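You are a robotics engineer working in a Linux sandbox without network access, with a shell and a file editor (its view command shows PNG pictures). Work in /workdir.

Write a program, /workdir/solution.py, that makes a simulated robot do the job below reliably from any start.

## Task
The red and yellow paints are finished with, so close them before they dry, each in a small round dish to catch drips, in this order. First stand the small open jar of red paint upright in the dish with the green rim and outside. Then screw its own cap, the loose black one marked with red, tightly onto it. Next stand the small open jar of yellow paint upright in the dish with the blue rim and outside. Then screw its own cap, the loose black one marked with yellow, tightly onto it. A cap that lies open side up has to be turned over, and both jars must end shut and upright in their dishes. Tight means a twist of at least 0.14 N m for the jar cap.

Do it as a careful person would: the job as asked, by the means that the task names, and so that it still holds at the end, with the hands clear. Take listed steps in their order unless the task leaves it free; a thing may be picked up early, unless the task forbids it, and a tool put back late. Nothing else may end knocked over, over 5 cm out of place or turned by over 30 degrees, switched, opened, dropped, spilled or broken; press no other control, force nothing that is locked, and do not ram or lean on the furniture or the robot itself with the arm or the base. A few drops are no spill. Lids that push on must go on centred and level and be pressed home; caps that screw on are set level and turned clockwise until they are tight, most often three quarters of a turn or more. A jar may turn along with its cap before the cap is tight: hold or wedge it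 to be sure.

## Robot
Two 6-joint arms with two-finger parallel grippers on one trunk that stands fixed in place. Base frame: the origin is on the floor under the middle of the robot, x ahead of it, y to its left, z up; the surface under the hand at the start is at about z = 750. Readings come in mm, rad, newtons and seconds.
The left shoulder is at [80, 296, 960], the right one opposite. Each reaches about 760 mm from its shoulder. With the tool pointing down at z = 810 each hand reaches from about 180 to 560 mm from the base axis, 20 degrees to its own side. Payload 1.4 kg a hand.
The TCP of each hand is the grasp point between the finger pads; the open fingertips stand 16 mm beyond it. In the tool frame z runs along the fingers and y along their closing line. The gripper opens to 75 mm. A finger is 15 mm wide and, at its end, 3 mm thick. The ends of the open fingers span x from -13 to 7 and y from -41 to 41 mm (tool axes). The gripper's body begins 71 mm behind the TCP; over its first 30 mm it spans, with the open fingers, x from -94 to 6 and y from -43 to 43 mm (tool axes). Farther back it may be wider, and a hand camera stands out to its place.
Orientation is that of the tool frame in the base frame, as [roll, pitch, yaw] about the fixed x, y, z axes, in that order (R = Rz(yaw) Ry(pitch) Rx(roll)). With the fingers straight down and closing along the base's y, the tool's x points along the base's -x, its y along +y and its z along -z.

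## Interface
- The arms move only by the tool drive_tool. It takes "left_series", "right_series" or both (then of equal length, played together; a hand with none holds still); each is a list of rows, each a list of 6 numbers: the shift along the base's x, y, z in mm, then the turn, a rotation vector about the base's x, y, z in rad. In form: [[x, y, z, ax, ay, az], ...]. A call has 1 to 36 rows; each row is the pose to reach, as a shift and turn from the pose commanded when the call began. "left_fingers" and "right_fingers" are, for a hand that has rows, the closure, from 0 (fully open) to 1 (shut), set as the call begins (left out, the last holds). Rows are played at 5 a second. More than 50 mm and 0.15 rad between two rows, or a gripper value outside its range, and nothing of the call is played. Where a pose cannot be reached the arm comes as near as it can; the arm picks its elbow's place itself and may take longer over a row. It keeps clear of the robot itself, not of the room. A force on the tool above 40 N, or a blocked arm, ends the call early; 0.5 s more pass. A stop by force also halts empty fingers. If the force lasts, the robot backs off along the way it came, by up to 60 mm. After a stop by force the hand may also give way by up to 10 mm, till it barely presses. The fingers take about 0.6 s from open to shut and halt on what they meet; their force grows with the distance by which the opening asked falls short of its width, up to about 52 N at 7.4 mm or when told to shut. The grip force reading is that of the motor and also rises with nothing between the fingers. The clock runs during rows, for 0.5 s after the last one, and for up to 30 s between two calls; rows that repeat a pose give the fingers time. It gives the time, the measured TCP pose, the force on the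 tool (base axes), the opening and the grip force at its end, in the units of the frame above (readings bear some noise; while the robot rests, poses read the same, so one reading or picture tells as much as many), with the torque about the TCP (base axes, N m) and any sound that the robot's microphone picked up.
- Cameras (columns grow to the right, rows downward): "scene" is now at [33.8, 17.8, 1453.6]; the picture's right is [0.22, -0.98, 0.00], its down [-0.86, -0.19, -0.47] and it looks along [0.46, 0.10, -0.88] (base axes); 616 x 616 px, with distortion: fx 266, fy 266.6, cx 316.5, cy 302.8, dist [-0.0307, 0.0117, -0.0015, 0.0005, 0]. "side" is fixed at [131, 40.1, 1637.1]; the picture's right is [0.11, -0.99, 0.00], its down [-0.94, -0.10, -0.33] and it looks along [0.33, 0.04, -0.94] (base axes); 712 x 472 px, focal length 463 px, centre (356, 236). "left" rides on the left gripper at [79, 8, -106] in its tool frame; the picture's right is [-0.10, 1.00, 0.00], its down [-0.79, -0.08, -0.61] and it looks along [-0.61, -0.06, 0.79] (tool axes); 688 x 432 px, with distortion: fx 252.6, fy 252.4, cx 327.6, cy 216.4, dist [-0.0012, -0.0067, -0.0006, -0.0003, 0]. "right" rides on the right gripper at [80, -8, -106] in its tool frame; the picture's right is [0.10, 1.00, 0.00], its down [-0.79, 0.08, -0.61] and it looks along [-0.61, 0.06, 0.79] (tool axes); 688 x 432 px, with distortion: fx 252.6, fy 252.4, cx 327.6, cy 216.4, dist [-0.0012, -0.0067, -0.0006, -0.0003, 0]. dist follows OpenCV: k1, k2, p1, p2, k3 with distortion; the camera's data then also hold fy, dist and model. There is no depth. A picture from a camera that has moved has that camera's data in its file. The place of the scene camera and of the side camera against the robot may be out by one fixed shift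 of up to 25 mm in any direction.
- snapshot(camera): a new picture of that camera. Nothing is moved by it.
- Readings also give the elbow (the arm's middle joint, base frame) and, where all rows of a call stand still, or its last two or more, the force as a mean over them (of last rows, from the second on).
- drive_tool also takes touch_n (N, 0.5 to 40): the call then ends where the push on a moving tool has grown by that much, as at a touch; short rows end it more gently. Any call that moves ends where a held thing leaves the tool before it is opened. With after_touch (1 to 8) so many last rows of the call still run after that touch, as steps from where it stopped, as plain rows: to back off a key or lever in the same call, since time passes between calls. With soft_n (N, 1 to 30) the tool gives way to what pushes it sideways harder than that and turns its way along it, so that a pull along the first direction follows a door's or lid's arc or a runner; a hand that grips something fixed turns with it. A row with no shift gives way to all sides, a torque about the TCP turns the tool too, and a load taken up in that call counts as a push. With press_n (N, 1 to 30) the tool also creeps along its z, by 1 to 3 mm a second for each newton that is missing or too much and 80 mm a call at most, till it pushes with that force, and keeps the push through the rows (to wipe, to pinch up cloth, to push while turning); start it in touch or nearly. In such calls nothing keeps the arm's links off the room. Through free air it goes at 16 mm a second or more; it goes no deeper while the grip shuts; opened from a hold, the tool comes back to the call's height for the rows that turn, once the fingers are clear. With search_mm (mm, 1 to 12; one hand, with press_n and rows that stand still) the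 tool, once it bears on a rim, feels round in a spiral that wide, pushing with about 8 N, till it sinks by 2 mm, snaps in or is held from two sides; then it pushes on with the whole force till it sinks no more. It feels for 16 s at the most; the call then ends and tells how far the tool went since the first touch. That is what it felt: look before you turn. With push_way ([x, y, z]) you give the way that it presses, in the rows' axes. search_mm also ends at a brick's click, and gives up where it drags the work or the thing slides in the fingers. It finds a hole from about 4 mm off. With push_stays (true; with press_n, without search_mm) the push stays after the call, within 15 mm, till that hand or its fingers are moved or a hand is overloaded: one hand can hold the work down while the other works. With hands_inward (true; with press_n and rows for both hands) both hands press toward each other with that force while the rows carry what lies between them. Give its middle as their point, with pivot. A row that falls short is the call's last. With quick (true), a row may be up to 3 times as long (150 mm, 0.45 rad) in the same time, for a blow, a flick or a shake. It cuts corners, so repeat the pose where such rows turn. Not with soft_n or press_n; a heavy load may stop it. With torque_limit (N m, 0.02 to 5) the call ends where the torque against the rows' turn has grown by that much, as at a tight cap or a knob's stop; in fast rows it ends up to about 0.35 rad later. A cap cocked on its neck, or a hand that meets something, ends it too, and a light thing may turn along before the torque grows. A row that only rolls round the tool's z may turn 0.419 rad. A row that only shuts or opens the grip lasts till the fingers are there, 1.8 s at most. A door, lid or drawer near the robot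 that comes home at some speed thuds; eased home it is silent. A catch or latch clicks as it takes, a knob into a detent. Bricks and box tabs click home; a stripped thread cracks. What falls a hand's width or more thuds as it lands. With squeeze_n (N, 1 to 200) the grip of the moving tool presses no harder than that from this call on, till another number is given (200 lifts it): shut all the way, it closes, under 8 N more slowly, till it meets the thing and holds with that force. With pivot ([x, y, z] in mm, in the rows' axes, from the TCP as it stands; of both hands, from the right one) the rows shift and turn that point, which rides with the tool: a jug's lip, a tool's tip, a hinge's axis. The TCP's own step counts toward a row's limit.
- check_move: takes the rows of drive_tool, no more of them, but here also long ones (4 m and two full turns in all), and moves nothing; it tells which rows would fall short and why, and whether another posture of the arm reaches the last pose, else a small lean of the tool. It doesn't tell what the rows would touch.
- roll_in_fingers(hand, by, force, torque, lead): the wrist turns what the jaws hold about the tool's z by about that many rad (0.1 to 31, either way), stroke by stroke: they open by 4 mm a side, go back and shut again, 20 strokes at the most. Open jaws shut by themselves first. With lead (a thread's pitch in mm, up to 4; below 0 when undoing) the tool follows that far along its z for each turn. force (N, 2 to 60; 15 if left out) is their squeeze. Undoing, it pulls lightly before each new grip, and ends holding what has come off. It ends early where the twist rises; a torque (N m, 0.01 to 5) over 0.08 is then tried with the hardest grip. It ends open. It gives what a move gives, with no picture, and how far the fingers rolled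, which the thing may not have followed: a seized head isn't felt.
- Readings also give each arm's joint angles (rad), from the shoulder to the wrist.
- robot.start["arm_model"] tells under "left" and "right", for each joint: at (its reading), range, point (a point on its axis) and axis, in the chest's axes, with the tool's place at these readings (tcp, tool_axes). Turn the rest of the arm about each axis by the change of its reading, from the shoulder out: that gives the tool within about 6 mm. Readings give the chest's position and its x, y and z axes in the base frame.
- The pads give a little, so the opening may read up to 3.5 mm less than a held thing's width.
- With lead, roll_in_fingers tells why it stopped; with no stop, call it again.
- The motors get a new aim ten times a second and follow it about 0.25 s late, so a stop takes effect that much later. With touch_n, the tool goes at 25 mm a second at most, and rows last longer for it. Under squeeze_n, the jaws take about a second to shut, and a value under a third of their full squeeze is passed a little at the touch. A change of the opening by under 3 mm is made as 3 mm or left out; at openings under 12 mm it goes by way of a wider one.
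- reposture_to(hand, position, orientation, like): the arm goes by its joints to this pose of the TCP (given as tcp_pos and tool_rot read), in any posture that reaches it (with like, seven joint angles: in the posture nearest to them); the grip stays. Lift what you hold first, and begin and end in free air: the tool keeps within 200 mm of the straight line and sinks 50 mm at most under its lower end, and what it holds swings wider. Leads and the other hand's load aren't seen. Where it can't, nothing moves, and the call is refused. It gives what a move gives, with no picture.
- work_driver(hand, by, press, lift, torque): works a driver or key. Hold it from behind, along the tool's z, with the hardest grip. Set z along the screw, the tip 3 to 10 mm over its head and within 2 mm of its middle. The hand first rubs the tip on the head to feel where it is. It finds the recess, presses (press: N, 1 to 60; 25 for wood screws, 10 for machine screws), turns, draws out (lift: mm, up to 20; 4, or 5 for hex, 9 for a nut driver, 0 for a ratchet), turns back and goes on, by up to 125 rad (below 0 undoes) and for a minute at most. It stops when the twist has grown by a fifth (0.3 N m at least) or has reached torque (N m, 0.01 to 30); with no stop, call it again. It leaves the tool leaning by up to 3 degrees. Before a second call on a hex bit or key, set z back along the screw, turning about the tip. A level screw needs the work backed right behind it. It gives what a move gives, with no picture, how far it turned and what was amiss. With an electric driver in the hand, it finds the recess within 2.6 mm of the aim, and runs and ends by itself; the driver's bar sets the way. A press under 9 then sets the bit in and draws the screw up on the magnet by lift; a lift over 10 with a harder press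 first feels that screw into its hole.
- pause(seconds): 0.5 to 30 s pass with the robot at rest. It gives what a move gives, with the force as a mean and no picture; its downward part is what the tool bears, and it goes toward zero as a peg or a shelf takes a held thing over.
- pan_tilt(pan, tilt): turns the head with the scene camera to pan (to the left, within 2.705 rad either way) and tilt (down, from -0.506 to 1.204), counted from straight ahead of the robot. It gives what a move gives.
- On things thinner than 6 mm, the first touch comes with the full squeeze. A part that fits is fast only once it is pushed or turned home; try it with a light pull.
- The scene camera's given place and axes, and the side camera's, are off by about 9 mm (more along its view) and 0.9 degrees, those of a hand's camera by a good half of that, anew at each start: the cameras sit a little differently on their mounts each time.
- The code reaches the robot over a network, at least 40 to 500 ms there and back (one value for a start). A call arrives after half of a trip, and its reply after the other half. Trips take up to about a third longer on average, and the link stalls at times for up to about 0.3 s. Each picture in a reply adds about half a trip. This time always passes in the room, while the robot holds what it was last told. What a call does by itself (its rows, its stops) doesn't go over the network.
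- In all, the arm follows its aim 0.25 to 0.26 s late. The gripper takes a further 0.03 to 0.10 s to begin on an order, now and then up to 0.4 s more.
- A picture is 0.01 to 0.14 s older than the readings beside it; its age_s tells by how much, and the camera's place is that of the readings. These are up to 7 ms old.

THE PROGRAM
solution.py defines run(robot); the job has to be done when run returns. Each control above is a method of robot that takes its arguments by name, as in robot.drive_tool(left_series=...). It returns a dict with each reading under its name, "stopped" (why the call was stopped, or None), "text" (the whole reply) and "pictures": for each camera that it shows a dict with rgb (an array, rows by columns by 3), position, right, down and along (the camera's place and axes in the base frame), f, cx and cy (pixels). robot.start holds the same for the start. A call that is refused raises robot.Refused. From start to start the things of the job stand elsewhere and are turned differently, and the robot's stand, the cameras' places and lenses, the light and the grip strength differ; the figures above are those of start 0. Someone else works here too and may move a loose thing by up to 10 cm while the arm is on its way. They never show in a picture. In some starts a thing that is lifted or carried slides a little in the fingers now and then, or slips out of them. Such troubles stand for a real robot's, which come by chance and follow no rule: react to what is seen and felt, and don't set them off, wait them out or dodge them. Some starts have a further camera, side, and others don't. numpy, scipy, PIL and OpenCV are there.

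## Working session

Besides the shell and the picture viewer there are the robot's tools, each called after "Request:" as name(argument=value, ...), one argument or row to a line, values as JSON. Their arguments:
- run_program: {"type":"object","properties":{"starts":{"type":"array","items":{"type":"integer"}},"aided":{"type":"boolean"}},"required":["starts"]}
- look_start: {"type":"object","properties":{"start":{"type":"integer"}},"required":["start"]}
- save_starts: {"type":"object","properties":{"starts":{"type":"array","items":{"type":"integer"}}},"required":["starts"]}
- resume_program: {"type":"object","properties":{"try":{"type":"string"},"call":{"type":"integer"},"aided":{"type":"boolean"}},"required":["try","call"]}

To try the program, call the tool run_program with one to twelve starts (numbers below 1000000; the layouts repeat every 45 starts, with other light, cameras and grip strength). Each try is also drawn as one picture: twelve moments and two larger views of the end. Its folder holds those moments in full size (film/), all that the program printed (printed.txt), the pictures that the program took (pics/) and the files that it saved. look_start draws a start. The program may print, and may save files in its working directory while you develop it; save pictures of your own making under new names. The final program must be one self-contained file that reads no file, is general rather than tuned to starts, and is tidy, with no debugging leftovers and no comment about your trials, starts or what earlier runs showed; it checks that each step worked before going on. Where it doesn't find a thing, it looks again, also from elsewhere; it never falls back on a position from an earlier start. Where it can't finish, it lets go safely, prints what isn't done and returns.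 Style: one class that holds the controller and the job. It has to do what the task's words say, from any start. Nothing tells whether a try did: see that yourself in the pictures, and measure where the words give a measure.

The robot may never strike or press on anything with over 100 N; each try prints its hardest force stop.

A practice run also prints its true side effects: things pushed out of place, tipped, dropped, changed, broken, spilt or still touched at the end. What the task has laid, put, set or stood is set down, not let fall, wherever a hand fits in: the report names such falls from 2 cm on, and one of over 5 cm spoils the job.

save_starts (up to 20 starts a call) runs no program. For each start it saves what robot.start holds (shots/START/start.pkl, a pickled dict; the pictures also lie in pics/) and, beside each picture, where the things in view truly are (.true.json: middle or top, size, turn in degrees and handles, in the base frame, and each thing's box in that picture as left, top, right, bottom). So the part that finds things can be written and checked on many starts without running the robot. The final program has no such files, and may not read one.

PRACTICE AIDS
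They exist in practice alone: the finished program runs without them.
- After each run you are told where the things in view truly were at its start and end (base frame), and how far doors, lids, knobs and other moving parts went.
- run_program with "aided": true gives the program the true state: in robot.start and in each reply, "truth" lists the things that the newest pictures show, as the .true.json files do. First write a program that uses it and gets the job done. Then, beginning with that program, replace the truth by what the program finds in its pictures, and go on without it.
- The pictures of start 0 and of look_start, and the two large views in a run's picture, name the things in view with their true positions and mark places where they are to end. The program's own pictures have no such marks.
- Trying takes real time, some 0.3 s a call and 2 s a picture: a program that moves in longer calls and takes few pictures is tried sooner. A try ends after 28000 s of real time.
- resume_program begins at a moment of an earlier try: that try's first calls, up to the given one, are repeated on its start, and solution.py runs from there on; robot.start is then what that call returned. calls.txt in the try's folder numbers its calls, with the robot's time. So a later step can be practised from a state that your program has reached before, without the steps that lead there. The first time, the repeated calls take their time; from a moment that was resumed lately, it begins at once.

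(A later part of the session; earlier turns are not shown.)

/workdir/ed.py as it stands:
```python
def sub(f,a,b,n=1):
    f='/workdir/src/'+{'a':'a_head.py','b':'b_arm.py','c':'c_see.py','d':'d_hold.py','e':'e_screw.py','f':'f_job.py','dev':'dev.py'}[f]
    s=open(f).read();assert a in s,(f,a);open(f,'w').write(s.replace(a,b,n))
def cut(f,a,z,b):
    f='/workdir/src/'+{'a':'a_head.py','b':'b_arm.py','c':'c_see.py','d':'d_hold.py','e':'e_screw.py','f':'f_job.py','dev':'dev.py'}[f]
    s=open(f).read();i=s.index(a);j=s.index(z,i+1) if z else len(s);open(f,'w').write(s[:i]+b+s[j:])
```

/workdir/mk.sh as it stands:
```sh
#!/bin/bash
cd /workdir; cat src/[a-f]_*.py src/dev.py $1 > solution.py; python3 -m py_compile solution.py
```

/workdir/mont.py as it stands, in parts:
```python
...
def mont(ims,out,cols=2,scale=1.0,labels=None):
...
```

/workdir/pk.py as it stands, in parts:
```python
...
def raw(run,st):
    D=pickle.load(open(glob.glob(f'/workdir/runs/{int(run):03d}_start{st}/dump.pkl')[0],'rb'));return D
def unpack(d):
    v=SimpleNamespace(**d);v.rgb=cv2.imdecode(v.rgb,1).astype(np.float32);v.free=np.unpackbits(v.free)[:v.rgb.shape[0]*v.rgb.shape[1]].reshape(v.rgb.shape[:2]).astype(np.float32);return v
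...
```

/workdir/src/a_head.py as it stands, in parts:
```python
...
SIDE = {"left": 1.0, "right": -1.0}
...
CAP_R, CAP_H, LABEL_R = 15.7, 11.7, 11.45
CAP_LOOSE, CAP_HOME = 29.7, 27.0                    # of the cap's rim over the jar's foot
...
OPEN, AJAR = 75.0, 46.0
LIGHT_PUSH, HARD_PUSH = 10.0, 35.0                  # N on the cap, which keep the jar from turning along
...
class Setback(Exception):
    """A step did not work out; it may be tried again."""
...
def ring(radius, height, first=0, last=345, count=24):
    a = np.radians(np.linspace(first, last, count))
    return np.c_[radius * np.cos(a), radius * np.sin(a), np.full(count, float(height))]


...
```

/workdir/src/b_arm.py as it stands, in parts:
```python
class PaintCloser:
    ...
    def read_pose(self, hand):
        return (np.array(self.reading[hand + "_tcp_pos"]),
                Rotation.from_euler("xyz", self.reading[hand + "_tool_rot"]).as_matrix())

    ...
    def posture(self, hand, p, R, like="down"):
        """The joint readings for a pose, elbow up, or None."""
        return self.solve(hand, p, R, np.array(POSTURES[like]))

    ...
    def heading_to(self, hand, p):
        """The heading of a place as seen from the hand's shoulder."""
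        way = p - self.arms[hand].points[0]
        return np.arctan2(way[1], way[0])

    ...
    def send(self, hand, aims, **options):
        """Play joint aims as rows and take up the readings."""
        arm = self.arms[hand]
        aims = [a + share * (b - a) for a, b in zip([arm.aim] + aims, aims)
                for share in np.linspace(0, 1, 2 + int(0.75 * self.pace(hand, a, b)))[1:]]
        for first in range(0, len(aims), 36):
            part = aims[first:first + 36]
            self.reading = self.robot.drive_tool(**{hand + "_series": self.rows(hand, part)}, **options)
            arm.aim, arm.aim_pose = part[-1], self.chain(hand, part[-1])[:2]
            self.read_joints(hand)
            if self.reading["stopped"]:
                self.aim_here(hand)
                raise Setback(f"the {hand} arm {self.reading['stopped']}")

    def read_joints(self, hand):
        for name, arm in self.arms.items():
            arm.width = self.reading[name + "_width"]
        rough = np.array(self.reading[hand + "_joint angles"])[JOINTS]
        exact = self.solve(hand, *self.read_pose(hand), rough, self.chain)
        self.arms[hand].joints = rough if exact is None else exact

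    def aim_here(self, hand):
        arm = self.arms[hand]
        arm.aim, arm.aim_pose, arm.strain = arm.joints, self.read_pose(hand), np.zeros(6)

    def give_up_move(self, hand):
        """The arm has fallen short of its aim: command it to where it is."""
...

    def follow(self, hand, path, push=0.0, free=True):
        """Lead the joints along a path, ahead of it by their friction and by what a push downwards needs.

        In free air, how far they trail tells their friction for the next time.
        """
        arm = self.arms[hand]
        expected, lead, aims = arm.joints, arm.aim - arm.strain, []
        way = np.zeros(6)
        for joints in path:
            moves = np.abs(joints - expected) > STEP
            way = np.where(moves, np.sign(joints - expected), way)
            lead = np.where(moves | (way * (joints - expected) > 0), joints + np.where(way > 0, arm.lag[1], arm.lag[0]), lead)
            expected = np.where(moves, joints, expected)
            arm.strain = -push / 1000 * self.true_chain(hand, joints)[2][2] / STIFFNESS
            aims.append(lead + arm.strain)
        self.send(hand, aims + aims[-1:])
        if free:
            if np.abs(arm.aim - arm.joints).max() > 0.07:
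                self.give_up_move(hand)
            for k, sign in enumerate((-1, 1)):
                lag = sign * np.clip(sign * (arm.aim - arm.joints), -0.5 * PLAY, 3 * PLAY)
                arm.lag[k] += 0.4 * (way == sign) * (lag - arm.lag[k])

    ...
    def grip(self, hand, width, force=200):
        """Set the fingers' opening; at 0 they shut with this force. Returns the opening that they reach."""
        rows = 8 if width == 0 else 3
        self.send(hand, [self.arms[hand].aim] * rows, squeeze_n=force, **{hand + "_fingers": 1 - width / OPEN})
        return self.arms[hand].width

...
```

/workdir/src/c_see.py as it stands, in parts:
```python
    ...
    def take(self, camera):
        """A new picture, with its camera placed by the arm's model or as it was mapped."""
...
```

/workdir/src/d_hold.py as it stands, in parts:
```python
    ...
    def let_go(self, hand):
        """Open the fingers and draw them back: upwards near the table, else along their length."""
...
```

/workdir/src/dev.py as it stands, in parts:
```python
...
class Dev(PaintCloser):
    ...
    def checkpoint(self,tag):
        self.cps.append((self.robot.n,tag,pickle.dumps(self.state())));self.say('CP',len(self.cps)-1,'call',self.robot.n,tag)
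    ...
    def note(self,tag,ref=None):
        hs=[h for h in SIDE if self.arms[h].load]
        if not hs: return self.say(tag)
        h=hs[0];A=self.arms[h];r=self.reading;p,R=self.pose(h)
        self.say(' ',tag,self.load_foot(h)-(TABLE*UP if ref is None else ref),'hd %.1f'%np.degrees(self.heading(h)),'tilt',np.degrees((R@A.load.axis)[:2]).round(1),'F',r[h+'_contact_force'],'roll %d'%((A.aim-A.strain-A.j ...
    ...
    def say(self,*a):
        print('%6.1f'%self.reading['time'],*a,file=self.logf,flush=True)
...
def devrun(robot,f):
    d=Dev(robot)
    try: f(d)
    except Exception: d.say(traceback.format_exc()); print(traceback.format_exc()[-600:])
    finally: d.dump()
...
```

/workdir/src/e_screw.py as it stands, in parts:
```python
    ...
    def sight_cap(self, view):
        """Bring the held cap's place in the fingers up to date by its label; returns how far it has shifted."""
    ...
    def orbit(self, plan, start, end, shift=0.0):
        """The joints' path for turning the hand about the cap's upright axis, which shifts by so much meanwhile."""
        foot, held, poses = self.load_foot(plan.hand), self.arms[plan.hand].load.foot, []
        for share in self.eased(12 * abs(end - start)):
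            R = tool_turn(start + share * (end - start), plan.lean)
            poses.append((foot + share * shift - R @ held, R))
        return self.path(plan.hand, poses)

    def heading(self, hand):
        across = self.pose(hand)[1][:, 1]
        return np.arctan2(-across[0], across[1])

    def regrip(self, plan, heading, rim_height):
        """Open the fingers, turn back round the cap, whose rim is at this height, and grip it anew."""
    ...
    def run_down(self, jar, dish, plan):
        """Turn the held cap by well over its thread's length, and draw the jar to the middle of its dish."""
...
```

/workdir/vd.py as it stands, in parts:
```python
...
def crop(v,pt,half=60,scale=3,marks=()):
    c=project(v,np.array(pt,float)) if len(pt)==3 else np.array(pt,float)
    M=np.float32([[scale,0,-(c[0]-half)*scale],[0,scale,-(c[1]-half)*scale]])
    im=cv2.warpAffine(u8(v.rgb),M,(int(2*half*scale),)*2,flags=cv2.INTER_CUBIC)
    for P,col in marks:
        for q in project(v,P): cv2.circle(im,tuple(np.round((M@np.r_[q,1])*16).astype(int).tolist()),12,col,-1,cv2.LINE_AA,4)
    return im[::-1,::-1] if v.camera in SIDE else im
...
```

View /workdir/runs/035_start18/film.png

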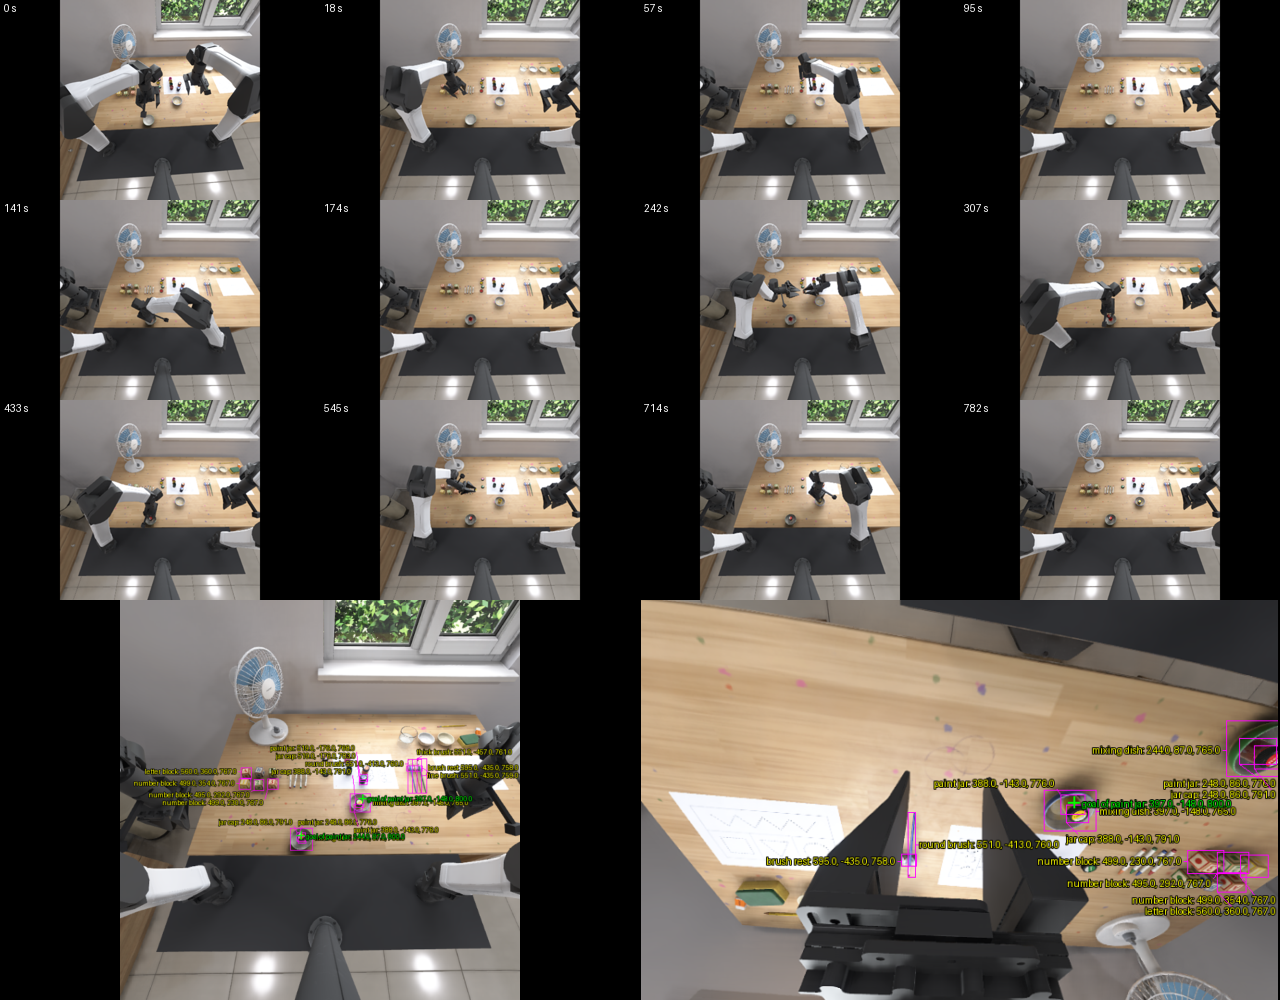

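```bash
cd /workdir && cat blob.py; cat > t15.py <<'EOF'
def run(robot):
    def f(d):
        jar,cap,dish=('jar',PAINT[0]),('cap',PAINT[0]),('dish',PAINT[1])
        hand=[h for h in SIDE if d.arms[h].load][0];arm=d.arms[hand]
        sp=d.spare;d.spare=lambda h,p,R: 1 if d.posture(h,p,R) is not None else -1
        st=d.heading_to(hand,d.things[jar])
        plan=SimpleNamespace(hand=hand,lean=0.0,first=st+1.3,last=st-0.9)
        d.run_down(jar,dish,plan);d.checkpoint('down')
        mid=st+0.2
        def T(): return d.reading[hand+'_ft_torque'][2]
        def tr(): return (arm.aim-arm.strain-arm.joints)[5]*1000
        # free air friction
        d.follow(hand,[arm.joints]*2,free=False);d.grip(hand,AJAR)
        h=d.heading(hand)
        for h2 in (mid,mid+.15,mid+.3,mid+.15,mid,mid-.15,mid-.3,mid-.15,mid):
            d.follow(hand,d.orbit(plan,h,h2),free=False);d.say('air %.2f T %.3f trail %.1f'%(h2-h,T(),tr()));h=h2
        for lim in (0.10,0.13,0.16,0.19,0.22,None,0.14,0.17,0.2,None):
            d.regrip(plan,mid+0.39,d.things[jar][2]+CAP_HOME)
            d.sight_cap(d.take(hand));d.note('before')
            path,still,force=d.orbit(plan,mid+.39,mid-.39),[arm.joints]*2,HARD_PUSH
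            d.follow(hand,still,push=0.75*force,free=False)
            push=np.clip(0.75*force**2/d.reading[hand+'_contact_force'][2],0.9*force,1.1*force)
            d.follow(hand,still,push=push,free=False);d.say('pressed T %.3f F %.1f'%(T(),d.reading[hand+'_contact_force'][2]))
            if lim:
                send=d.send
                d.send=lambda h,a,**o: send(h,a,torque_limit=lim,**o)
                try: d.follow(hand,path,push=push,free=False);d.say('LIM',lim,'no stop')
                except Setback as e: d.say('LIM',lim,str(e))
                finally: del d.send
                d.note('T %.3f'%T())
            else:
                for k in range(0,len(path),2):
                    d.follow(hand,path[k:k+2],push=push,free=False);d.note('part T %.3f trail %.1f'%(T(),tr()))
            d.follow(hand,[arm.joints if d.reading['stopped'] else path[-1]]*2,free=False)
            d.sight_cap(d.take(hand));d.note('after')
        d.let_go(hand)
    devrun(robot,f)
EOF
python3 blob.py 35 18 9; echo "PAINT=('yellow','blue')" >> blob_.py; ./mk.sh "blob_.py t15.py"
```

```text
import sys,pickle,glob,base64,zlib
D=pickle.load(open(glob.glob(f'/workdir/runs/{int(sys.argv[1]):03d}_start{sys.argv[2]}/dump.pkl')[0],'rb'))
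if len(sys.argv)>3: n,tag,s=D['cps'][int(sys.argv[3])];print('call',n,tag)
else: s=pickle.dumps(D['state'])
open('/workdir/blob_.py','w').write('BLOB=%r\n'%base64.b64encode(zlib.compress(s)))
call 703 screw
```

Request:
resume_program(
  try="035_start18",
  call=703,
  aided=true,
)

```text
start 18: the program crashed; ended at 730 s after 45 calls; force stops 0; side effects: jar yellow/cap is still touched; picture: runs/036_start18/film.png
truly, at the start (base frame, mm): 
truly, at the end (base frame, mm): paint jar middle [248.0, 86.0, 776.0], turned 83.0 degrees; mixing dish middle [244.0, 87.0, 765.0], turned 165.0 degrees; paint jar middle [394.0, -148.0, 776.0], turned 77.0 degrees; mixing dish middle [397.0, -148.0, 765.0], turned 22.0 degrees; jar cap middle [394.0, -148.0, 792.0], turned -122.0 degrees; jar cap middle [519.0, -176.0, 783.0], turned -55.0 degrees; paint jar middle [519.0, -176.0, 768.0], turned -55.0 degrees; paint jar middle [569.0, -115.0, 768.0], turned -90.0 degrees; jar cap middle [572.0, -194.0, 783.0], turned 148.0 degrees; letter worksheet middle [587.0, -191.0, 750.0], its own corners [[482.0, -43.0, 750.0], [482.0, -340.0, 750.0], [692.0, -340.0, 750.0], [692.0, -43.0, 750.0]], 100% lying open; jar cap middle [563.0, -6.0, 756.0], turned 30.0 degrees; paint jar middle [639.0, -114.0, 768.0], turned -90.0 degrees; crayon middle [536.0, 83.0, 754.0], turned -2.0 degrees; jar cap middle [248.0, 86.0, 791.0], turned 169.0 degrees; crayon middle [530.0, 107.0, 754.0], turned 2.0 degrees; jar cap middle [657.0, -6.0, 756.0], turned -110.0 degrees
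Traceback (most recent call last):
  File "solution.py", line 1460, in devrun
    try: f(d)
         ~^^^
  File "solution.py", line 1483, in f
    d.run_down(jar,dish,plan);d.checkpoint('down')
                              ~~~~~~~~~~~~^^^^^^^^
  File "solution.py", line 1391, in checkpoint
    self.cps.append((self.robot.n,tag,pickle.dumps(self.state())));self.say('CP',len(self.cps)-1,'call',self.robot.n,tag)
                                      ~~~~~~~~~~~~^^^^^^^^^^^^^^
AttributeError: Can't get local object 'run.<locals>.f.<locals>.<lambda>'

Traceback (most recent call last):
  File "solution.py", line 1512, in run
    devrun(robot,f)
    ~~~~~~^^^^^^^^^
  File "solution.py", line 1462, in devrun
    finally: d.dump()
             ~~~~~~^^
  File "solution.py", line 1457, in dump
    pickle.dump(dict(views=self.views,trk=self.trk,state=self.state(),cps=self.cps),open('dump.pkl','wb'))
    ~~~~~~~~~~~^^^^^^^^^^^^^^^^^^^^^^^^^^^^^^^^^^^^^^^^^^^^^^^^^^^^^^^^^^^^^^^^^^^^^^^^^^^^^^^^^^^^^^^^^^^
AttributeError: Can't get local object 'run.<locals>.f.<locals>.<lambda>'
```

```bash
cd /workdir && sed -i '/sp=d.spare/d' t15.py && ./mk.sh "blob_.py t15.py"
```

```text
(no output)
```

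Request:
resume_program(
  try="035_start18",
  call=703,
  aided=true,
)

```text
start 18: the program ran to its end; ended at 780 s after 75 calls; force stops 0; side effects: jar yellow/cap is still touched; picture: runs/037_start18/film.png
truly, at the start (base frame, mm): 
truly, at the end (base frame, mm): paint jar middle [248.0, 86.0, 776.0], turned 83.0 degrees; mixing dish middle [244.0, 87.0, 765.0], turned 165.0 degrees; paint jar middle [393.0, -162.0, 776.0], turned 56.0 degrees; mixing dish middle [397.0, -148.0, 765.0], turned 21.0 degrees; jar cap middle [393.0, -162.0, 791.0], turned -146.0 degrees; jar cap middle [519.0, -176.0, 783.0], turned -55.0 degrees; paint jar middle [519.0, -176.0, 768.0], turned -55.0 degrees; paint jar middle [569.0, -115.0, 768.0], turned -90.0 degrees; jar cap middle [572.0, -194.0, 783.0], turned 148.0 degrees; paint jar middle [572.0, -194.0, 768.0], turned 148.0 degrees; letter worksheet middle [587.0, -191.0, 750.0], its own corners [[482.0, -43.0, 750.0], [482.0, -340.0, 750.0], [692.0, -340.0, 750.0], [692.0, -43.0, 750.0]], 100% lying open; jar cap middle [563.0, -6.0, 756.0], turned 30.0 degrees; paint jar middle [639.0, -114.0, 768.0], turned -90.0 degrees; crayon middle [536.0, 83.0, 754.0], turned -2.0 degrees; jar cap middle [248.0, 86.0, 791.0], turned 169.0 degrees; crayon middle [530.0, 107.0, 754.0], turned 2.0 degrees
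Traceback (most recent call last):
  File "solution.py", line 1460, in devrun
    try: f(d)
         ~^^^
  File "solution.py", line 1492, in f
    d.regrip(plan,mid+0.39,d.things[jar][2]+CAP_HOME)
    ~~~~~~~~^^^^^^^^^^^^^^^^^^^^^^^^^^^^^^^^^^^^^^^^^
  File "solution.py", line 1263, in regrip
    self.seize(hand, arm.load.name, foot, UP, plan.lean)
    ~~~~~~~~~~^^^^^^^^^^^^^^^^^^^^^^^^^^^^^^^^^^^^^^^^^^
  File "solution.py", line 1023, in seize
    raise Setback(f"the fingers shut to {width} mm on the {name[1]} {name[0]}")
<run_path>.Setback: the fingers shut to 0.0 mm on the yellow cap
```

```bash
cd /workdir; grep -v "look\|sight_cap\|find_within" runs/037_start18/dev.txt | cut -c1-230 | tr -s ' '
```

```text
 640.7 before [ 390.71 -153.79 36.41] hd 102.1 tilt [-0.2 -0.2] F [0.4, 1.1, 4.3] roll 2 30.7 v0 REL 103 c 398,-138,794 y27 t0 i 397,-148,765 y23 t0 j 398,-138,776 y-76 t0
 648.1 turned twist 0.005 [ 392.24 -156.94 34.11] hd -27.5 tilt [-0.4 -0. ] F [1.8, 1.9, 9.3] roll 4 30.7 
 649.4 after [ 387.44 -157.78 37.34] hd -27.9 tilt [ 0.7 -0.3] F [0.3, 0.7, -1.6] roll 1 30.7 v1 REL -20 c 394,-141,794 y-103 t1 i 397,-148,765 y22 t0 j 394,-141,777 y-83 t1
 667.9 before [ 387.33 -155.93 37.14] hd 98.2 tilt [-0.1 -0.1] F [1.9, 0.8, 0.4] roll 1 30.7 v3 REL -20 c 395,-141,793 y-103 t0 i 397,-148,765 y22 t0 j 395,-141,776 y-83 t0
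 675.1 turned twist 0.042 [ 389.1 -157.99 34.03] hd -27.1 tilt [ 0.6 -0.3] F [3.1, 2.5, 8.4] roll 8 30.7 
 676.3 after [ 388.29 -159.76 36.46] hd -27.6 tilt [ 0.8 -0.2] F [3.5, 1.9, -1.4] roll 4 30.7 v4 REL -138 c 395,-143,792 y131 t1 i 397,-148,765 y22 t0 j 395,-143,776 y-91 t1
 690.2 before [ 387.21 -157.81 36.26] hd 98.6 tilt [-0.1 -0.1] F [2.8, 2.3, 0.9] roll 0 31.0 v6 REL -138 c 395,-143,792 y131 t0 i 397,-148,765 y22 t0 j 395,-143,776 y-91 t0
 697.4 turned twist 0.054 [ 390.6 -163.24 33.06] hd -27.4 tilt [-0.1 0.3] F [1.5, 1.4, 7.9] roll 10 31.0 
 698.6 after [ 388.31 -163.87 36.05] hd -27.7 tilt [ 0.5 -0.1] F [4.6, 1.8, -2.2] roll 8 31.0 v7 REL 163 c 395,-147,792 y5 t0 i 397,-148,765 y22 t0 j 395,-147,776 y-158 t0
 712.5 before [ 387.24 -161.48 35.72] hd 98.8 tilt [ 0. -0.1] F [3.5, 1.7, -0.1] roll -5 31.0 v9 REL 163 c 395,-147,791 y5 t0 i 397,-148,765 y22 t0 j 395,-147,776 y-158 t0
 719.7 turned twist 0.137 [ 391.82 -165.7 33.27] hd -27.0 tilt [-0.2 0.2] F [3.4, 0.4, 9.8] roll 19 31.0 
 720.9 after [ 390.84 -164.24 35.46] hd -27.4 tilt [-0. -0.2] F [5.2, 0.8, -1.5] roll 11 31.0 v10 REL 162 c 398,-148,791 y-121 t0 i 397,-148,765 y22 t0 j 398,-148,776 y77 t0
 720.9 CP 0 call 38 down
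 728.2 air 1.10 T -0.070 trail -9.0
 730.1 air 0.15 T -0.040 trail -7.5
 732.0 air 0.15 T -0.070 trail -10.1
 733.8 air -0.15 T 0.050 trail 6.1
 735.7 air -0.15 T 0.060 trail 6.4
 737.6 air -0.15 T 0.090 trail 5.8
 739.5 air -0.15 T 0.030 trail 3.2
 741.3 air 0.15 T -0.040 trail -7.1
 743.2 air 0.15 T -0.040 trail -8.9
 754.8 before [ 389.73 -164.92 35.14] hd 57.4 tilt [-0.1 -0.1] F [-3.2, -1.4, 0.6] roll 0 30.7 v12 REL 162 c 398,-148,791 y-121 t0 i 397,-148,765 y22 t0 j 398,-148,776 y77 t0
 757.9 pressed T 0.070 F 30.4
 760.1 TEXT ['stopped in row 4 (right hand): the torque grew by the amount asked; the commanded pose is now the measured one']
 760.1 LIM 0.1 the right arm stopped in row 4 (right hand): the torque grew by the amount asked; the commanded pose is now the measured one
 760.1 T 0.000 [ 382.51 -169.99 34.64] hd 50.4 tilt [1.6 1.6] F [0.0, 0.8, 6.1] roll 0 30.7 
 761.3 after [ 383.34 -169.11 34.9 ] hd 50.3 tilt [1.5 1.5] F [-1.2, -0.8, 6.1] roll 0 30.7 v13 REL 157 c 391,-153,792 y-128 t2 i 397,-148,765 y22 t0 j 391,-153,776 y75 t2
 779.9 Traceback (most recent call last):
 File "solution.py", line 1460, in devrun
 try: f(d)
 ~^^^
 File "solution.py", line 1492, in f
 d.regrip(plan,mid+0.39,d.things[jar][2]+CAP_HOME)
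 ~~~~~~~~^^^^^^^^^^^^^^^^^^^^^^^^^^^^^^^^^^^^^^^^^
 File "solution.py", line 1263, in regrip
 self.seize(hand, arm.load.name, foot, UP, plan.lean)
 ~~~~~~~~~~^^^^^^^^^^^^^^^^^^^^^^^^^^^^^^^^^^^^^^^^^^
 File "solution.py", line 1023, in seize
 raise Setback(f"the fingers shut to {width} mm on the {name[1]} {name[0]}")
<run_path>.Setback: the fingers shut to 0.0 mm on the yellow cap
```

```bash
cd /workdir && cat > x.py <<'EOF'
from pk import *
D=raw(37,18)
for t in D['trk'][-16:]: print('%.1f'%t['t'],t['tag'],t['pose'][0].round(1),((t['aim']-t['q'])*1000).round(),t['F'],t['T'],t['w'])
print(D['state']['arms']['right'].lag*1000)
ims=[]
for k in (-3,-2,-1):
    d=D['views'][k];v=unpack(d);R=d['R']@d['mount'][1].T;p=d['p']-R@d['mount'][0];L=d['load']
    ims.append(crop(v,p+R@L.foot,70,3.2,[(p+(L.foot+ring(CAP_R,0))@R.T,(255,0,255)),(p+(L.foot+ring(LABEL_R,-CAP_H))@R.T,(255,255,0))]))
mont(ims,'v/a.png',3,1)
EOF
./py x.py; tail -15 runs/037_start18/dev.txt | head -8
```

```text
754.8  [ 390.6 -163.3  804.6] [-2. 13. -9.  2.  3.  0.] [-3.2, -1.4, 0.6] [0.01, 0.06, -0.01] 30.7
756.6  [ 388.6 -163.3  797.7] [ -1. 136.  52. -86. -52.   2.] [-1.6, -0.7, 29.0] [-0.32, 0.13, 0.01] 30.7
757.9  [ 386.9 -163.1  795.4] [  -3.  140.   56. -102.  -61.   -0.] [-1.1, 0.3, 30.4] [-0.34, 0.14, 0.07] 30.7
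760.1  [ 385.1 -167.5  803.9] [0. 0. 0. 0. 0. 0.] [0.0, 0.8, 6.1] [-0.06, 0.07, 0.0] 30.7
761.3  [ 385.2 -167.3  804. ] [-0. -0.  1. -1. -0. -0.] [-1.2, -0.8, 6.1] [-0.07, -0.07, 0.02] 30.7
762.9  [ 385.2 -167.3  804. ] [-0. -0.  1. -1. -0. -0.] [-1.1, -1.3, 5.0] [-0.06, -0.01, 0.03] 30.7
764.4  [ 390.7 -163.3  800.9] [-2. -3. -2. 34.  5. -0.] [-0.7, -0.4, 2.9] [-0.06, 0.0, 0.02] 45.6
766.0  [ 394.7 -157.7  793.7] [  0. -27.   1.  35.   6. -10.] [1.7, -0.6, -0.9] [-0.04, 0.01, -0.05] 45.6
768.0  [ 392.  -161.6  793.4] [  0. -36.  -6.  44.  18.  -5.] [2.6, 0.8, -1.5] [0.02, -0.02, -0.05] 45.6
769.7  [ 395.4 -160.1  797.9] [  2. -37. -14.  43.  19.   1.] [-0.6, 0.2, -1.2] [0.02, -0.02, -0.06] 45.6
771.1  [ 398.3 -158.5  801. ] [  1. -36. -10.  48.  17.   5.] [3.6, 2.0, -2.4] [0.02, -0.04, 0.03] 45.6
772.6  [ 396.6 -159.1  802.2] [  0. -34. -12.  42.  17.   1.] [2.5, 1.6, -1.4] [0.0, 0.02, -0.01] 45.6
774.1  [ 398.6 -158.1  802.7] [ -2. -34. -10.  49.  16.   0.] [3.1, 1.9, -0.5] [0.03, 0.02, 0.01] 45.6
775.8  [ 398.6 -158.8  803.1] [ -1. -32. -12.  50.  17.   0.] [3.8, 2.2, -1.6] [0.05, 0.03, 0.01] 45.6
777.4  [ 396.9 -159.5  803. ] [ -3. -31. -15.  47.  14.   1.] [1.6, 0.4, -1.5] [0.06, 0.02, 0.0] 45.6
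779.9  [ 397.  -159.5  803.1] [ -3. -31. -14.  46.  14.   1.] [-0.4, 1.0, -1.4] [0.02, 0.03, 0.02] 0.0
[[ -1.04 -33.38 -11.25   0.62  -1.62  -5.23]
 [  2.08  13.73   0.36  14.69  11.86   3.97]]
 766.0 sight_cap [] -> 5.2514878844 cpu 0.0
 779.9 Traceback (most recent call last):
  File "solution.py", line 1460, in devrun
    try: f(d)
         ~^^^
  File "solution.py", line 1492, in f
    d.regrip(plan,mid+0.39,d.things[jar][2]+CAP_HOME)
    ~~~~~~~~^^^^^^^^^^^^^^^^^^^^^^^^^^^^^^^^^^^^^^^^^
```

View /workdir/v/a.png

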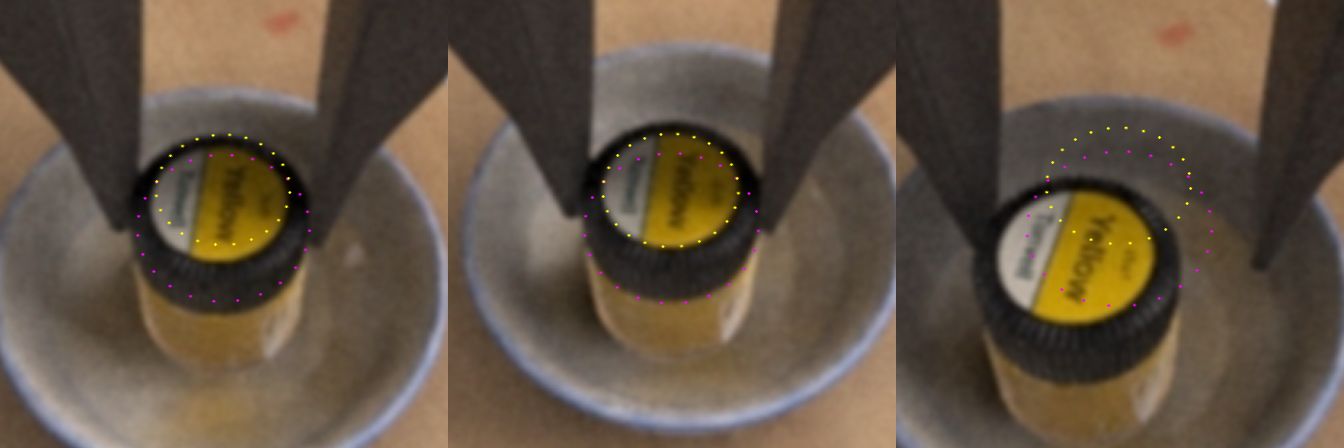

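```bash
cd /workdir && python3 - <<'EOF'
from ed import *
sub('b','''                self.aim_here(hand)
                raise Setback(f"the {hand} arm {self.reading['stopped']}")''','''                self.give_up_move(hand, self.reading["stopped"])''')
cut('b',"    def aim_here(self","    def follow(self",'''    def give_up_move(self, hand, why="does not get to its aim"):
        """The arm is not where it was sent: command it afresh to where it is."""
        arm, reading = self.arms[hand], self.reading
        arm.aim, arm.aim_pose, arm.strain = arm.joints, self.read_pose(hand), np.zeros(6)
        self.reading = self.robot.reposture_to(hand=hand, position=reading[hand + "_tcp_pos"],
                                               orientation=reading[hand + "_tool_rot"],
                                               like=reading[hand + "_joint angles"])
        self.read_joints(hand)
        raise Setback(f"the {hand} arm {why}")

''')
s=open('t15.py').read()
s=s.replace("        d.run_down(jar,dish,plan);d.checkpoint('down')\n","")
a=s.index("        # free air");b=s.index("        for lim in")
s=s[:a]+s[b:]
s=s.replace("(0.10,0.13,0.16,0.19,0.22,None,0.14,0.17,0.2,None)","(0.12,0.14,0.16,0.18,0.2,0.23,None,0.14,0.17,0.2)")
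s=s.replace("d.note('T %.3f'%T())","d.note('T %.3f'%T());d.say(d.reading['text'][:300] if 0 else '')")
s=s.replace("[arm.joints if d.reading['stopped'] else path[-1]]*2","[arm.joints if not arm.strain.any() else path[-1]]*2")
open('t15.py','w').write(s)
EOF
python3 blob.py 37 18 0; echo "PAINT=('yellow','blue')" >> blob_.py; ./mk.sh "blob_.py t15.py"; tail -5 runs/037_start18/calls.txt | cut -c1-200; sed -n '738,744p' runs/037_start18/calls.txt | cut -c1-150
```

```text
call 38 down
774 772.6 s drive_tool
775 774.1 s drive_tool
776 775.8 s drive_tool
777 777.4 s drive_tool
778 779.9 s drive_tool
738 712.7 s snapshot
739 719.7 s drive_tool
740 720.9 s drive_tool
741 721.1 s snapshot
742 722.5 s drive_tool
743 723.9 s drive_tool
744 728.2 s drive_tool
```

Request:
resume_program(
  try="037_start18",
  call=741,
  aided=true,
)

```text
start 18: the program ran to its end; ended at 913 s after 145 calls; force stops 0; side effects: none; picture: runs/038_start18/film.png
truly, at the start (base frame, mm): 
truly, at the end (base frame, mm): paint jar middle [248.0, 86.0, 776.0], turned 83.0 degrees; mixing dish middle [244.0, 87.0, 765.0], turned 165.0 degrees; paint jar middle [354.0, -176.0, 776.0], turned -88.0 degrees; mixing dish middle [366.0, -171.0, 765.0], turned 18.0 degrees; jar cap middle [354.0, -176.0, 791.0], turned 58.0 degrees; jar cap middle [519.0, -176.0, 783.0], turned -55.0 degrees; paint jar middle [519.0, -176.0, 768.0], turned -55.0 degrees; jar cap middle [572.0, -194.0, 783.0], turned 148.0 degrees; paint jar middle [572.0, -194.0, 768.0], turned 148.0 degrees; paint jar middle [569.0, -115.0, 768.0], turned -90.0 degrees; letter worksheet middle [587.0, -191.0, 750.0], its own corners [[482.0, -43.0, 750.0], [482.0, -340.0, 750.0], [692.0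, -340.0, 750.0], [692.0, -43.0, 750.0]], 100% lying open; jar cap middle [563.0, -6.0, 756.0], turned 30.0 degrees; jar cap middle [248.0, 86.0, 791.0], turned 169.0 degrees; paint jar middle [639.0, -114.0, 768.0], turned -90.0 degrees; round brush middle [551.0, -413.0, 760.0], turned 0.0 degrees; crayon middle [536.0, 83.0, 754.0], turned -2.0 degrees
```

```bash
cd /workdir; grep -v "look\|sight_cap\|find_within" runs/038_start18/dev.txt | cut -c1-230 | tr -s ' '
```

```text
 734.1 before [ 389.6 -165.25 35.58] hd 57.8 tilt [-0. -0.] F [0.7, -0.1, -1.0] roll -1 30.7 v1 REL 162 c 397,-148,792 y-121 t0 i 397,-148,765 y22 t0 j 397,-148,776 y77 t0
 737.1 pressed T 0.000 F 32.8
 740.9 LIM 0.12 the right arm stopped in row 6 (right hand): the torque grew by the amount asked; the commanded pose is now the measured one
 740.9 T 0.030 [ 381.3 -169.98 35.19] hd 45.0 tilt [1.6 1.9] F [1.3, 1.0, 0.0] roll -1 30.7 
 740.9 
 742.2 after [ 382.21 -169.88 35.33] hd 45.0 tilt [1.7 1.8] F [0.8, 0.4, 1.6] roll 0 30.7 v2 REL 153 c 390,-153,792 y-134 t3 i 397,-148,765 y22 t0 j 390,-154,777 y73 t2
 752.5 before [ 381.58 -169.31 35.17] hd 57.9 tilt [-0.1 -0. ] F [3.5, 1.1, 0.1] roll -3 31.3 v4 REL 153 c 389,-154,791 y-134 t0 i 397,-148,765 y22 t0 j 389,-154,776 y73 t0
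 755.5 pressed T 0.010 F 35.4
 758.1 LIM 0.14 the right arm stopped in row 4 (right hand): the torque grew by the amount asked; the commanded pose is now the measured one
 758.1 T 0.040 [ 376.66 -174.59 35.49] hd 54.4 tilt [1.3 2.2] F [3.9, 2.4, 0.4] roll 0 31.3 
 758.1 
 759.3 after [ 377.84 -174.45 35.3 ] hd 54.3 tilt [1.3 2.2] F [1.2, 0.4, 0.5] roll 0 31.3 v5 REL 152 c 386,-158,792 y-137 t2 i 395,-149,765 y21 t0 j 386,-158,777 y71 t2
 767.8 before [ 377.62 -175.17 35.45] hd 57.6 tilt [ 0.1 -0.1] F [2.0, 0.4, 0.3] roll 1 31.3 v7 REL 152 c 385,-159,791 y-137 t0 i 395,-149,765 y21 t0 j 385,-159,776 y71 t0
 770.8 pressed T 0.000 F 33.7
 773.9 LIM 0.16 the right arm stopped in row 5 (right hand): the torque grew by the amount asked; the commanded pose is now the measured one
 773.9 T 0.040 [ 371.34 -178.77 35.03] hd 47.9 tilt [1.7 1.8] F [1.7, 1.2, 1.5] roll 0 31.3 
 773.9 
 775.2 after [ 372.64 -178.17 35.12] hd 47.9 tilt [1.6 1.8] F [0.4, 0.6, 1.0] roll 0 31.3 v8 REL 147 c 381,-162,792 y-147 t2 i 390,-154,765 y19 t0 j 381,-163,776 y66 t2
 786.6 before [ 371.85 -178.78 35.65] hd 57.8 tilt [-0.1 -0. ] F [-3.0, -2.2, -0.1] roll -2 30.7 v10 REL 147 c 381,-163,791 y-147 t0 i 390,-154,765 y19 t0 j 381,-163,776 y66 t0
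 789.6 pressed T -0.010 F 29.4
 792.6 LIM 0.18 the right arm stopped in row 4 (right hand): the torque grew by the amount asked; the commanded pose is now the measured one
 792.6 T 0.000 [ 367.41 -182.99 36.33] hd 51.6 tilt [1.4 1.6] F [0.3, -0.2, 1.6] roll 0 30.7 
 792.6 
 793.9 after [ 368.16 -182.55 36.19] hd 51.6 tilt [1.3 1.6] F [0.0, 0.9, -0.1] roll 0 30.7 v11 REL 147 c 377,-166,792 y-153 t2 i 387,-157,765 y19 t0 j 377,-166,776 y60 t2
 802.6 before [ 367.85 -181.11 35.12] hd 57.8 tilt [-0.2 0. ] F [3.3, 2.0, -0.9] roll -4 31.3 v13 REL 147 c 377,-166,791 y-153 t0 i 387,-157,765 y19 t0 j 377,-166,776 y60 t0
 805.5 pressed T -0.030 F 35.1
 807.8 LIM 0.2 the right arm stopped in row 4 (right hand): the torque grew by the amount asked; the commanded pose is now the measured one
 807.8 T -0.020 [ 362.83 -186.89 35.08] hd 54.8 tilt [1.4 1.6] F [0.5, 0.5, 1.3] roll 0 31.3 
 807.8 
 809.1 after [ 363.96 -185.97 35.16] hd 54.8 tilt [1.3 1.6] F [1.0, -0.4, 0.6] roll 0 31.3 v14 REL 146 c 373,-170,792 y-155 t2 i 382,-161,765 y19 t0 j 373,-171,776 y59 t2
 818.4 before [ 363.5 -187.06 35.24] hd 57.7 tilt [ 0.1 -0.1] F [-1.2, -0.4, 1.4] roll -4 31.3 v16 REL 147 c 372,-171,791 y-155 t0 i 382,-161,765 y19 t0 j 372,-171,776 y58 t0
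 821.4 pressed T -0.030 F 29.4
 826.5 LIM 0.23 no stop
 826.5 T 0.130 [ 358.73 -188.34 25.92] hd 14.1 tilt [1.3 0.8] F [-0.5, 0.9, 32.0] roll 18 31.3 
 826.5 
 828.0 after [ 363.35 -186.84 36.12] hd 13.0 tilt [ 0.4 -0.3] F [1.6, 1.2, -2.0] roll 10 31.3 v17 REL 146 c 372,-170,791 y160 t0 i 382,-161,765 y19 t0 j 372,-170,776 y14 t0
 841.9 before [ 363.38 -185.32 35.72] hd 57.6 tilt [-0.1 0. ] F [2.9, 2.1, -0.1] roll 4 31.0 v19 REL 146 c 373,-170,791 y160 t0 i 382,-161,765 y19 t0 j 373,-170,776 y14 t0
 844.8 pressed T 0.020 F 31.4
 846.1 part T 0.150 trail 24.4 [ 357.63 -187.17 24.11] hd 55.4 tilt [1.6 0.6] F [-1.9, -1.1, 35.1] roll 24 31.0 
 847.4 part T 0.200 trail 23.4 [ 357.31 -186.9 24.19] hd 47.8 tilt [1.8 1. ] F [-2.1, -0.2, 33.9] roll 23 31.0 
 848.6 part T 0.190 trail 19.4 [ 357.13 -186.45 24.26] hd 38.8 tilt [1.6 1. ] F [0.4, 1.0, 34.9] roll 19 31.0 
 849.9 part T 0.210 trail 22.7 [ 357.05 -185.92 24.35] hd 30.0 tilt [1.8 0.8] F [-2.3, 0.4, 35.1] roll 22 31.0 
 851.2 part T 0.200 trail 18.1 [ 357.29 -185.61 25.11] hd 21.0 tilt [1.5 0.9] F [-1.5, 0.9, 32.0] roll 18 31.0 
 852.6 part T 0.230 trail 18.1 [ 357.6 -186.21 24.99] hd 15.2 tilt [1.4 0.7] F [0.5, 1.6, 33.0] roll 18 31.0 
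 853.7 part T 0.170 trail 17.1 [ 357.51 -185.98 25.17] hd 14.1 tilt [1.4 0.8] F [-0.5, -1.0, 31.9] roll 17 31.0 
 855.1 after [ 361.5 -184.48 36.81] hd 13.2 tilt [0.8 0.3] F [-0.1, -0.8, -2.6] roll 5 31.0 v20 REL 146 c 370,-168,792 y116 t1 i 381,-162,765 y18 t0 j 370,-168,777 y-30 t1
 865.8 before [ 361.4 -182.35 35.45] hd 57.9 tilt [-0.1 -0. ] F [1.7, 0.8, 0.5] roll -2 31.0 v22 REL 146 c 370,-168,791 y116 t0 i 381,-162,765 y18 t0 j 370,-168,776 y-30 t0
 868.9 pressed T -0.030 F 32.8
 871.0 LIM 0.14 the right arm stopped in row 3 (right hand): the torque grew by the amount asked; the commanded pose is now the measured one
 871.0 T 0.010 [ 356.95 -188.14 35.3 ] hd 56.5 tilt [1.2 1.9] F [1.1, 0.6, 2.8] roll 0 31.0 
 871.0 
 872.3 after [ 357.95 -187.65 35.37] hd 56.5 tilt [1.2 1.8] F [1.0, 0.3, 0.6] roll 0 31.0 v23 REL 146 c 367,-172,792 y115 t2 i 377,-165,765 y18 t0 j 367,-173,776 y-31 t2
 880.5 before [ 358.24 -188.87 35.66] hd 57.7 tilt [ 0.1 -0.1] F [2.1, 1.3, 0.9] roll -1 30.7 v25 REL 146 c 367,-173,791 y114 t0 i 377,-165,765 y18 t0 j 367,-173,776 y-32 t0
 883.5 pressed T 0.070 F 30.8
 888.0 LIM 0.17 the right arm stopped in row 9 (right hand): the torque grew by the amount asked; the commanded pose is now the measured one
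 888.0 T -0.030 [ 351.08 -190.3 35.58] hd 28.6 tilt [2.2 1. ] F [2.8, 1.5, -0.6] roll 0 30.7 
 888.0 
 889.2 after [ 351.66 -189.9 35.34] hd 28.7 tilt [2.1 0.9] F [0.8, 0.8, 0.9] roll 0 30.7 v26 REL 146 c 361,-174,792 y85 t2 i 372,-168,765 y18 t0 j 361,-175,776 y-61 t2
 899.1 before [ 351.82 -189.49 35.9 ] hd 57.9 tilt [-0.1 -0. ] F [2.4, 1.3, 0.1] roll -1 30.7 v28 REL 146 c 361,-175,791 y85 t0 i 372,-168,765 y18 t0 j 361,-175,776 y-61 t0
 902.1 pressed T 0.030 F 33.3
 906.8 LIM 0.2 the right arm stopped in row 9 (right hand): the torque grew by the amount asked; the commanded pose is now the measured one
 906.8 T 0.040 [ 343.97 -190.97 35.41] hd 30.7 tilt [2. 1.] F [-1.1, 0.2, 0.7] roll 1 30.7 
 906.8 
 908.1 after [ 345. -190.75 35.34] hd 30.6 tilt [1.9 1. ] F [0.5, -1.1, 1.4] roll 0 30.7 v29 REL 146 c 355,-176,792 y58 t2 i 366,-171,765 y18 t0 j 354,-176,776 y-88 t2
```

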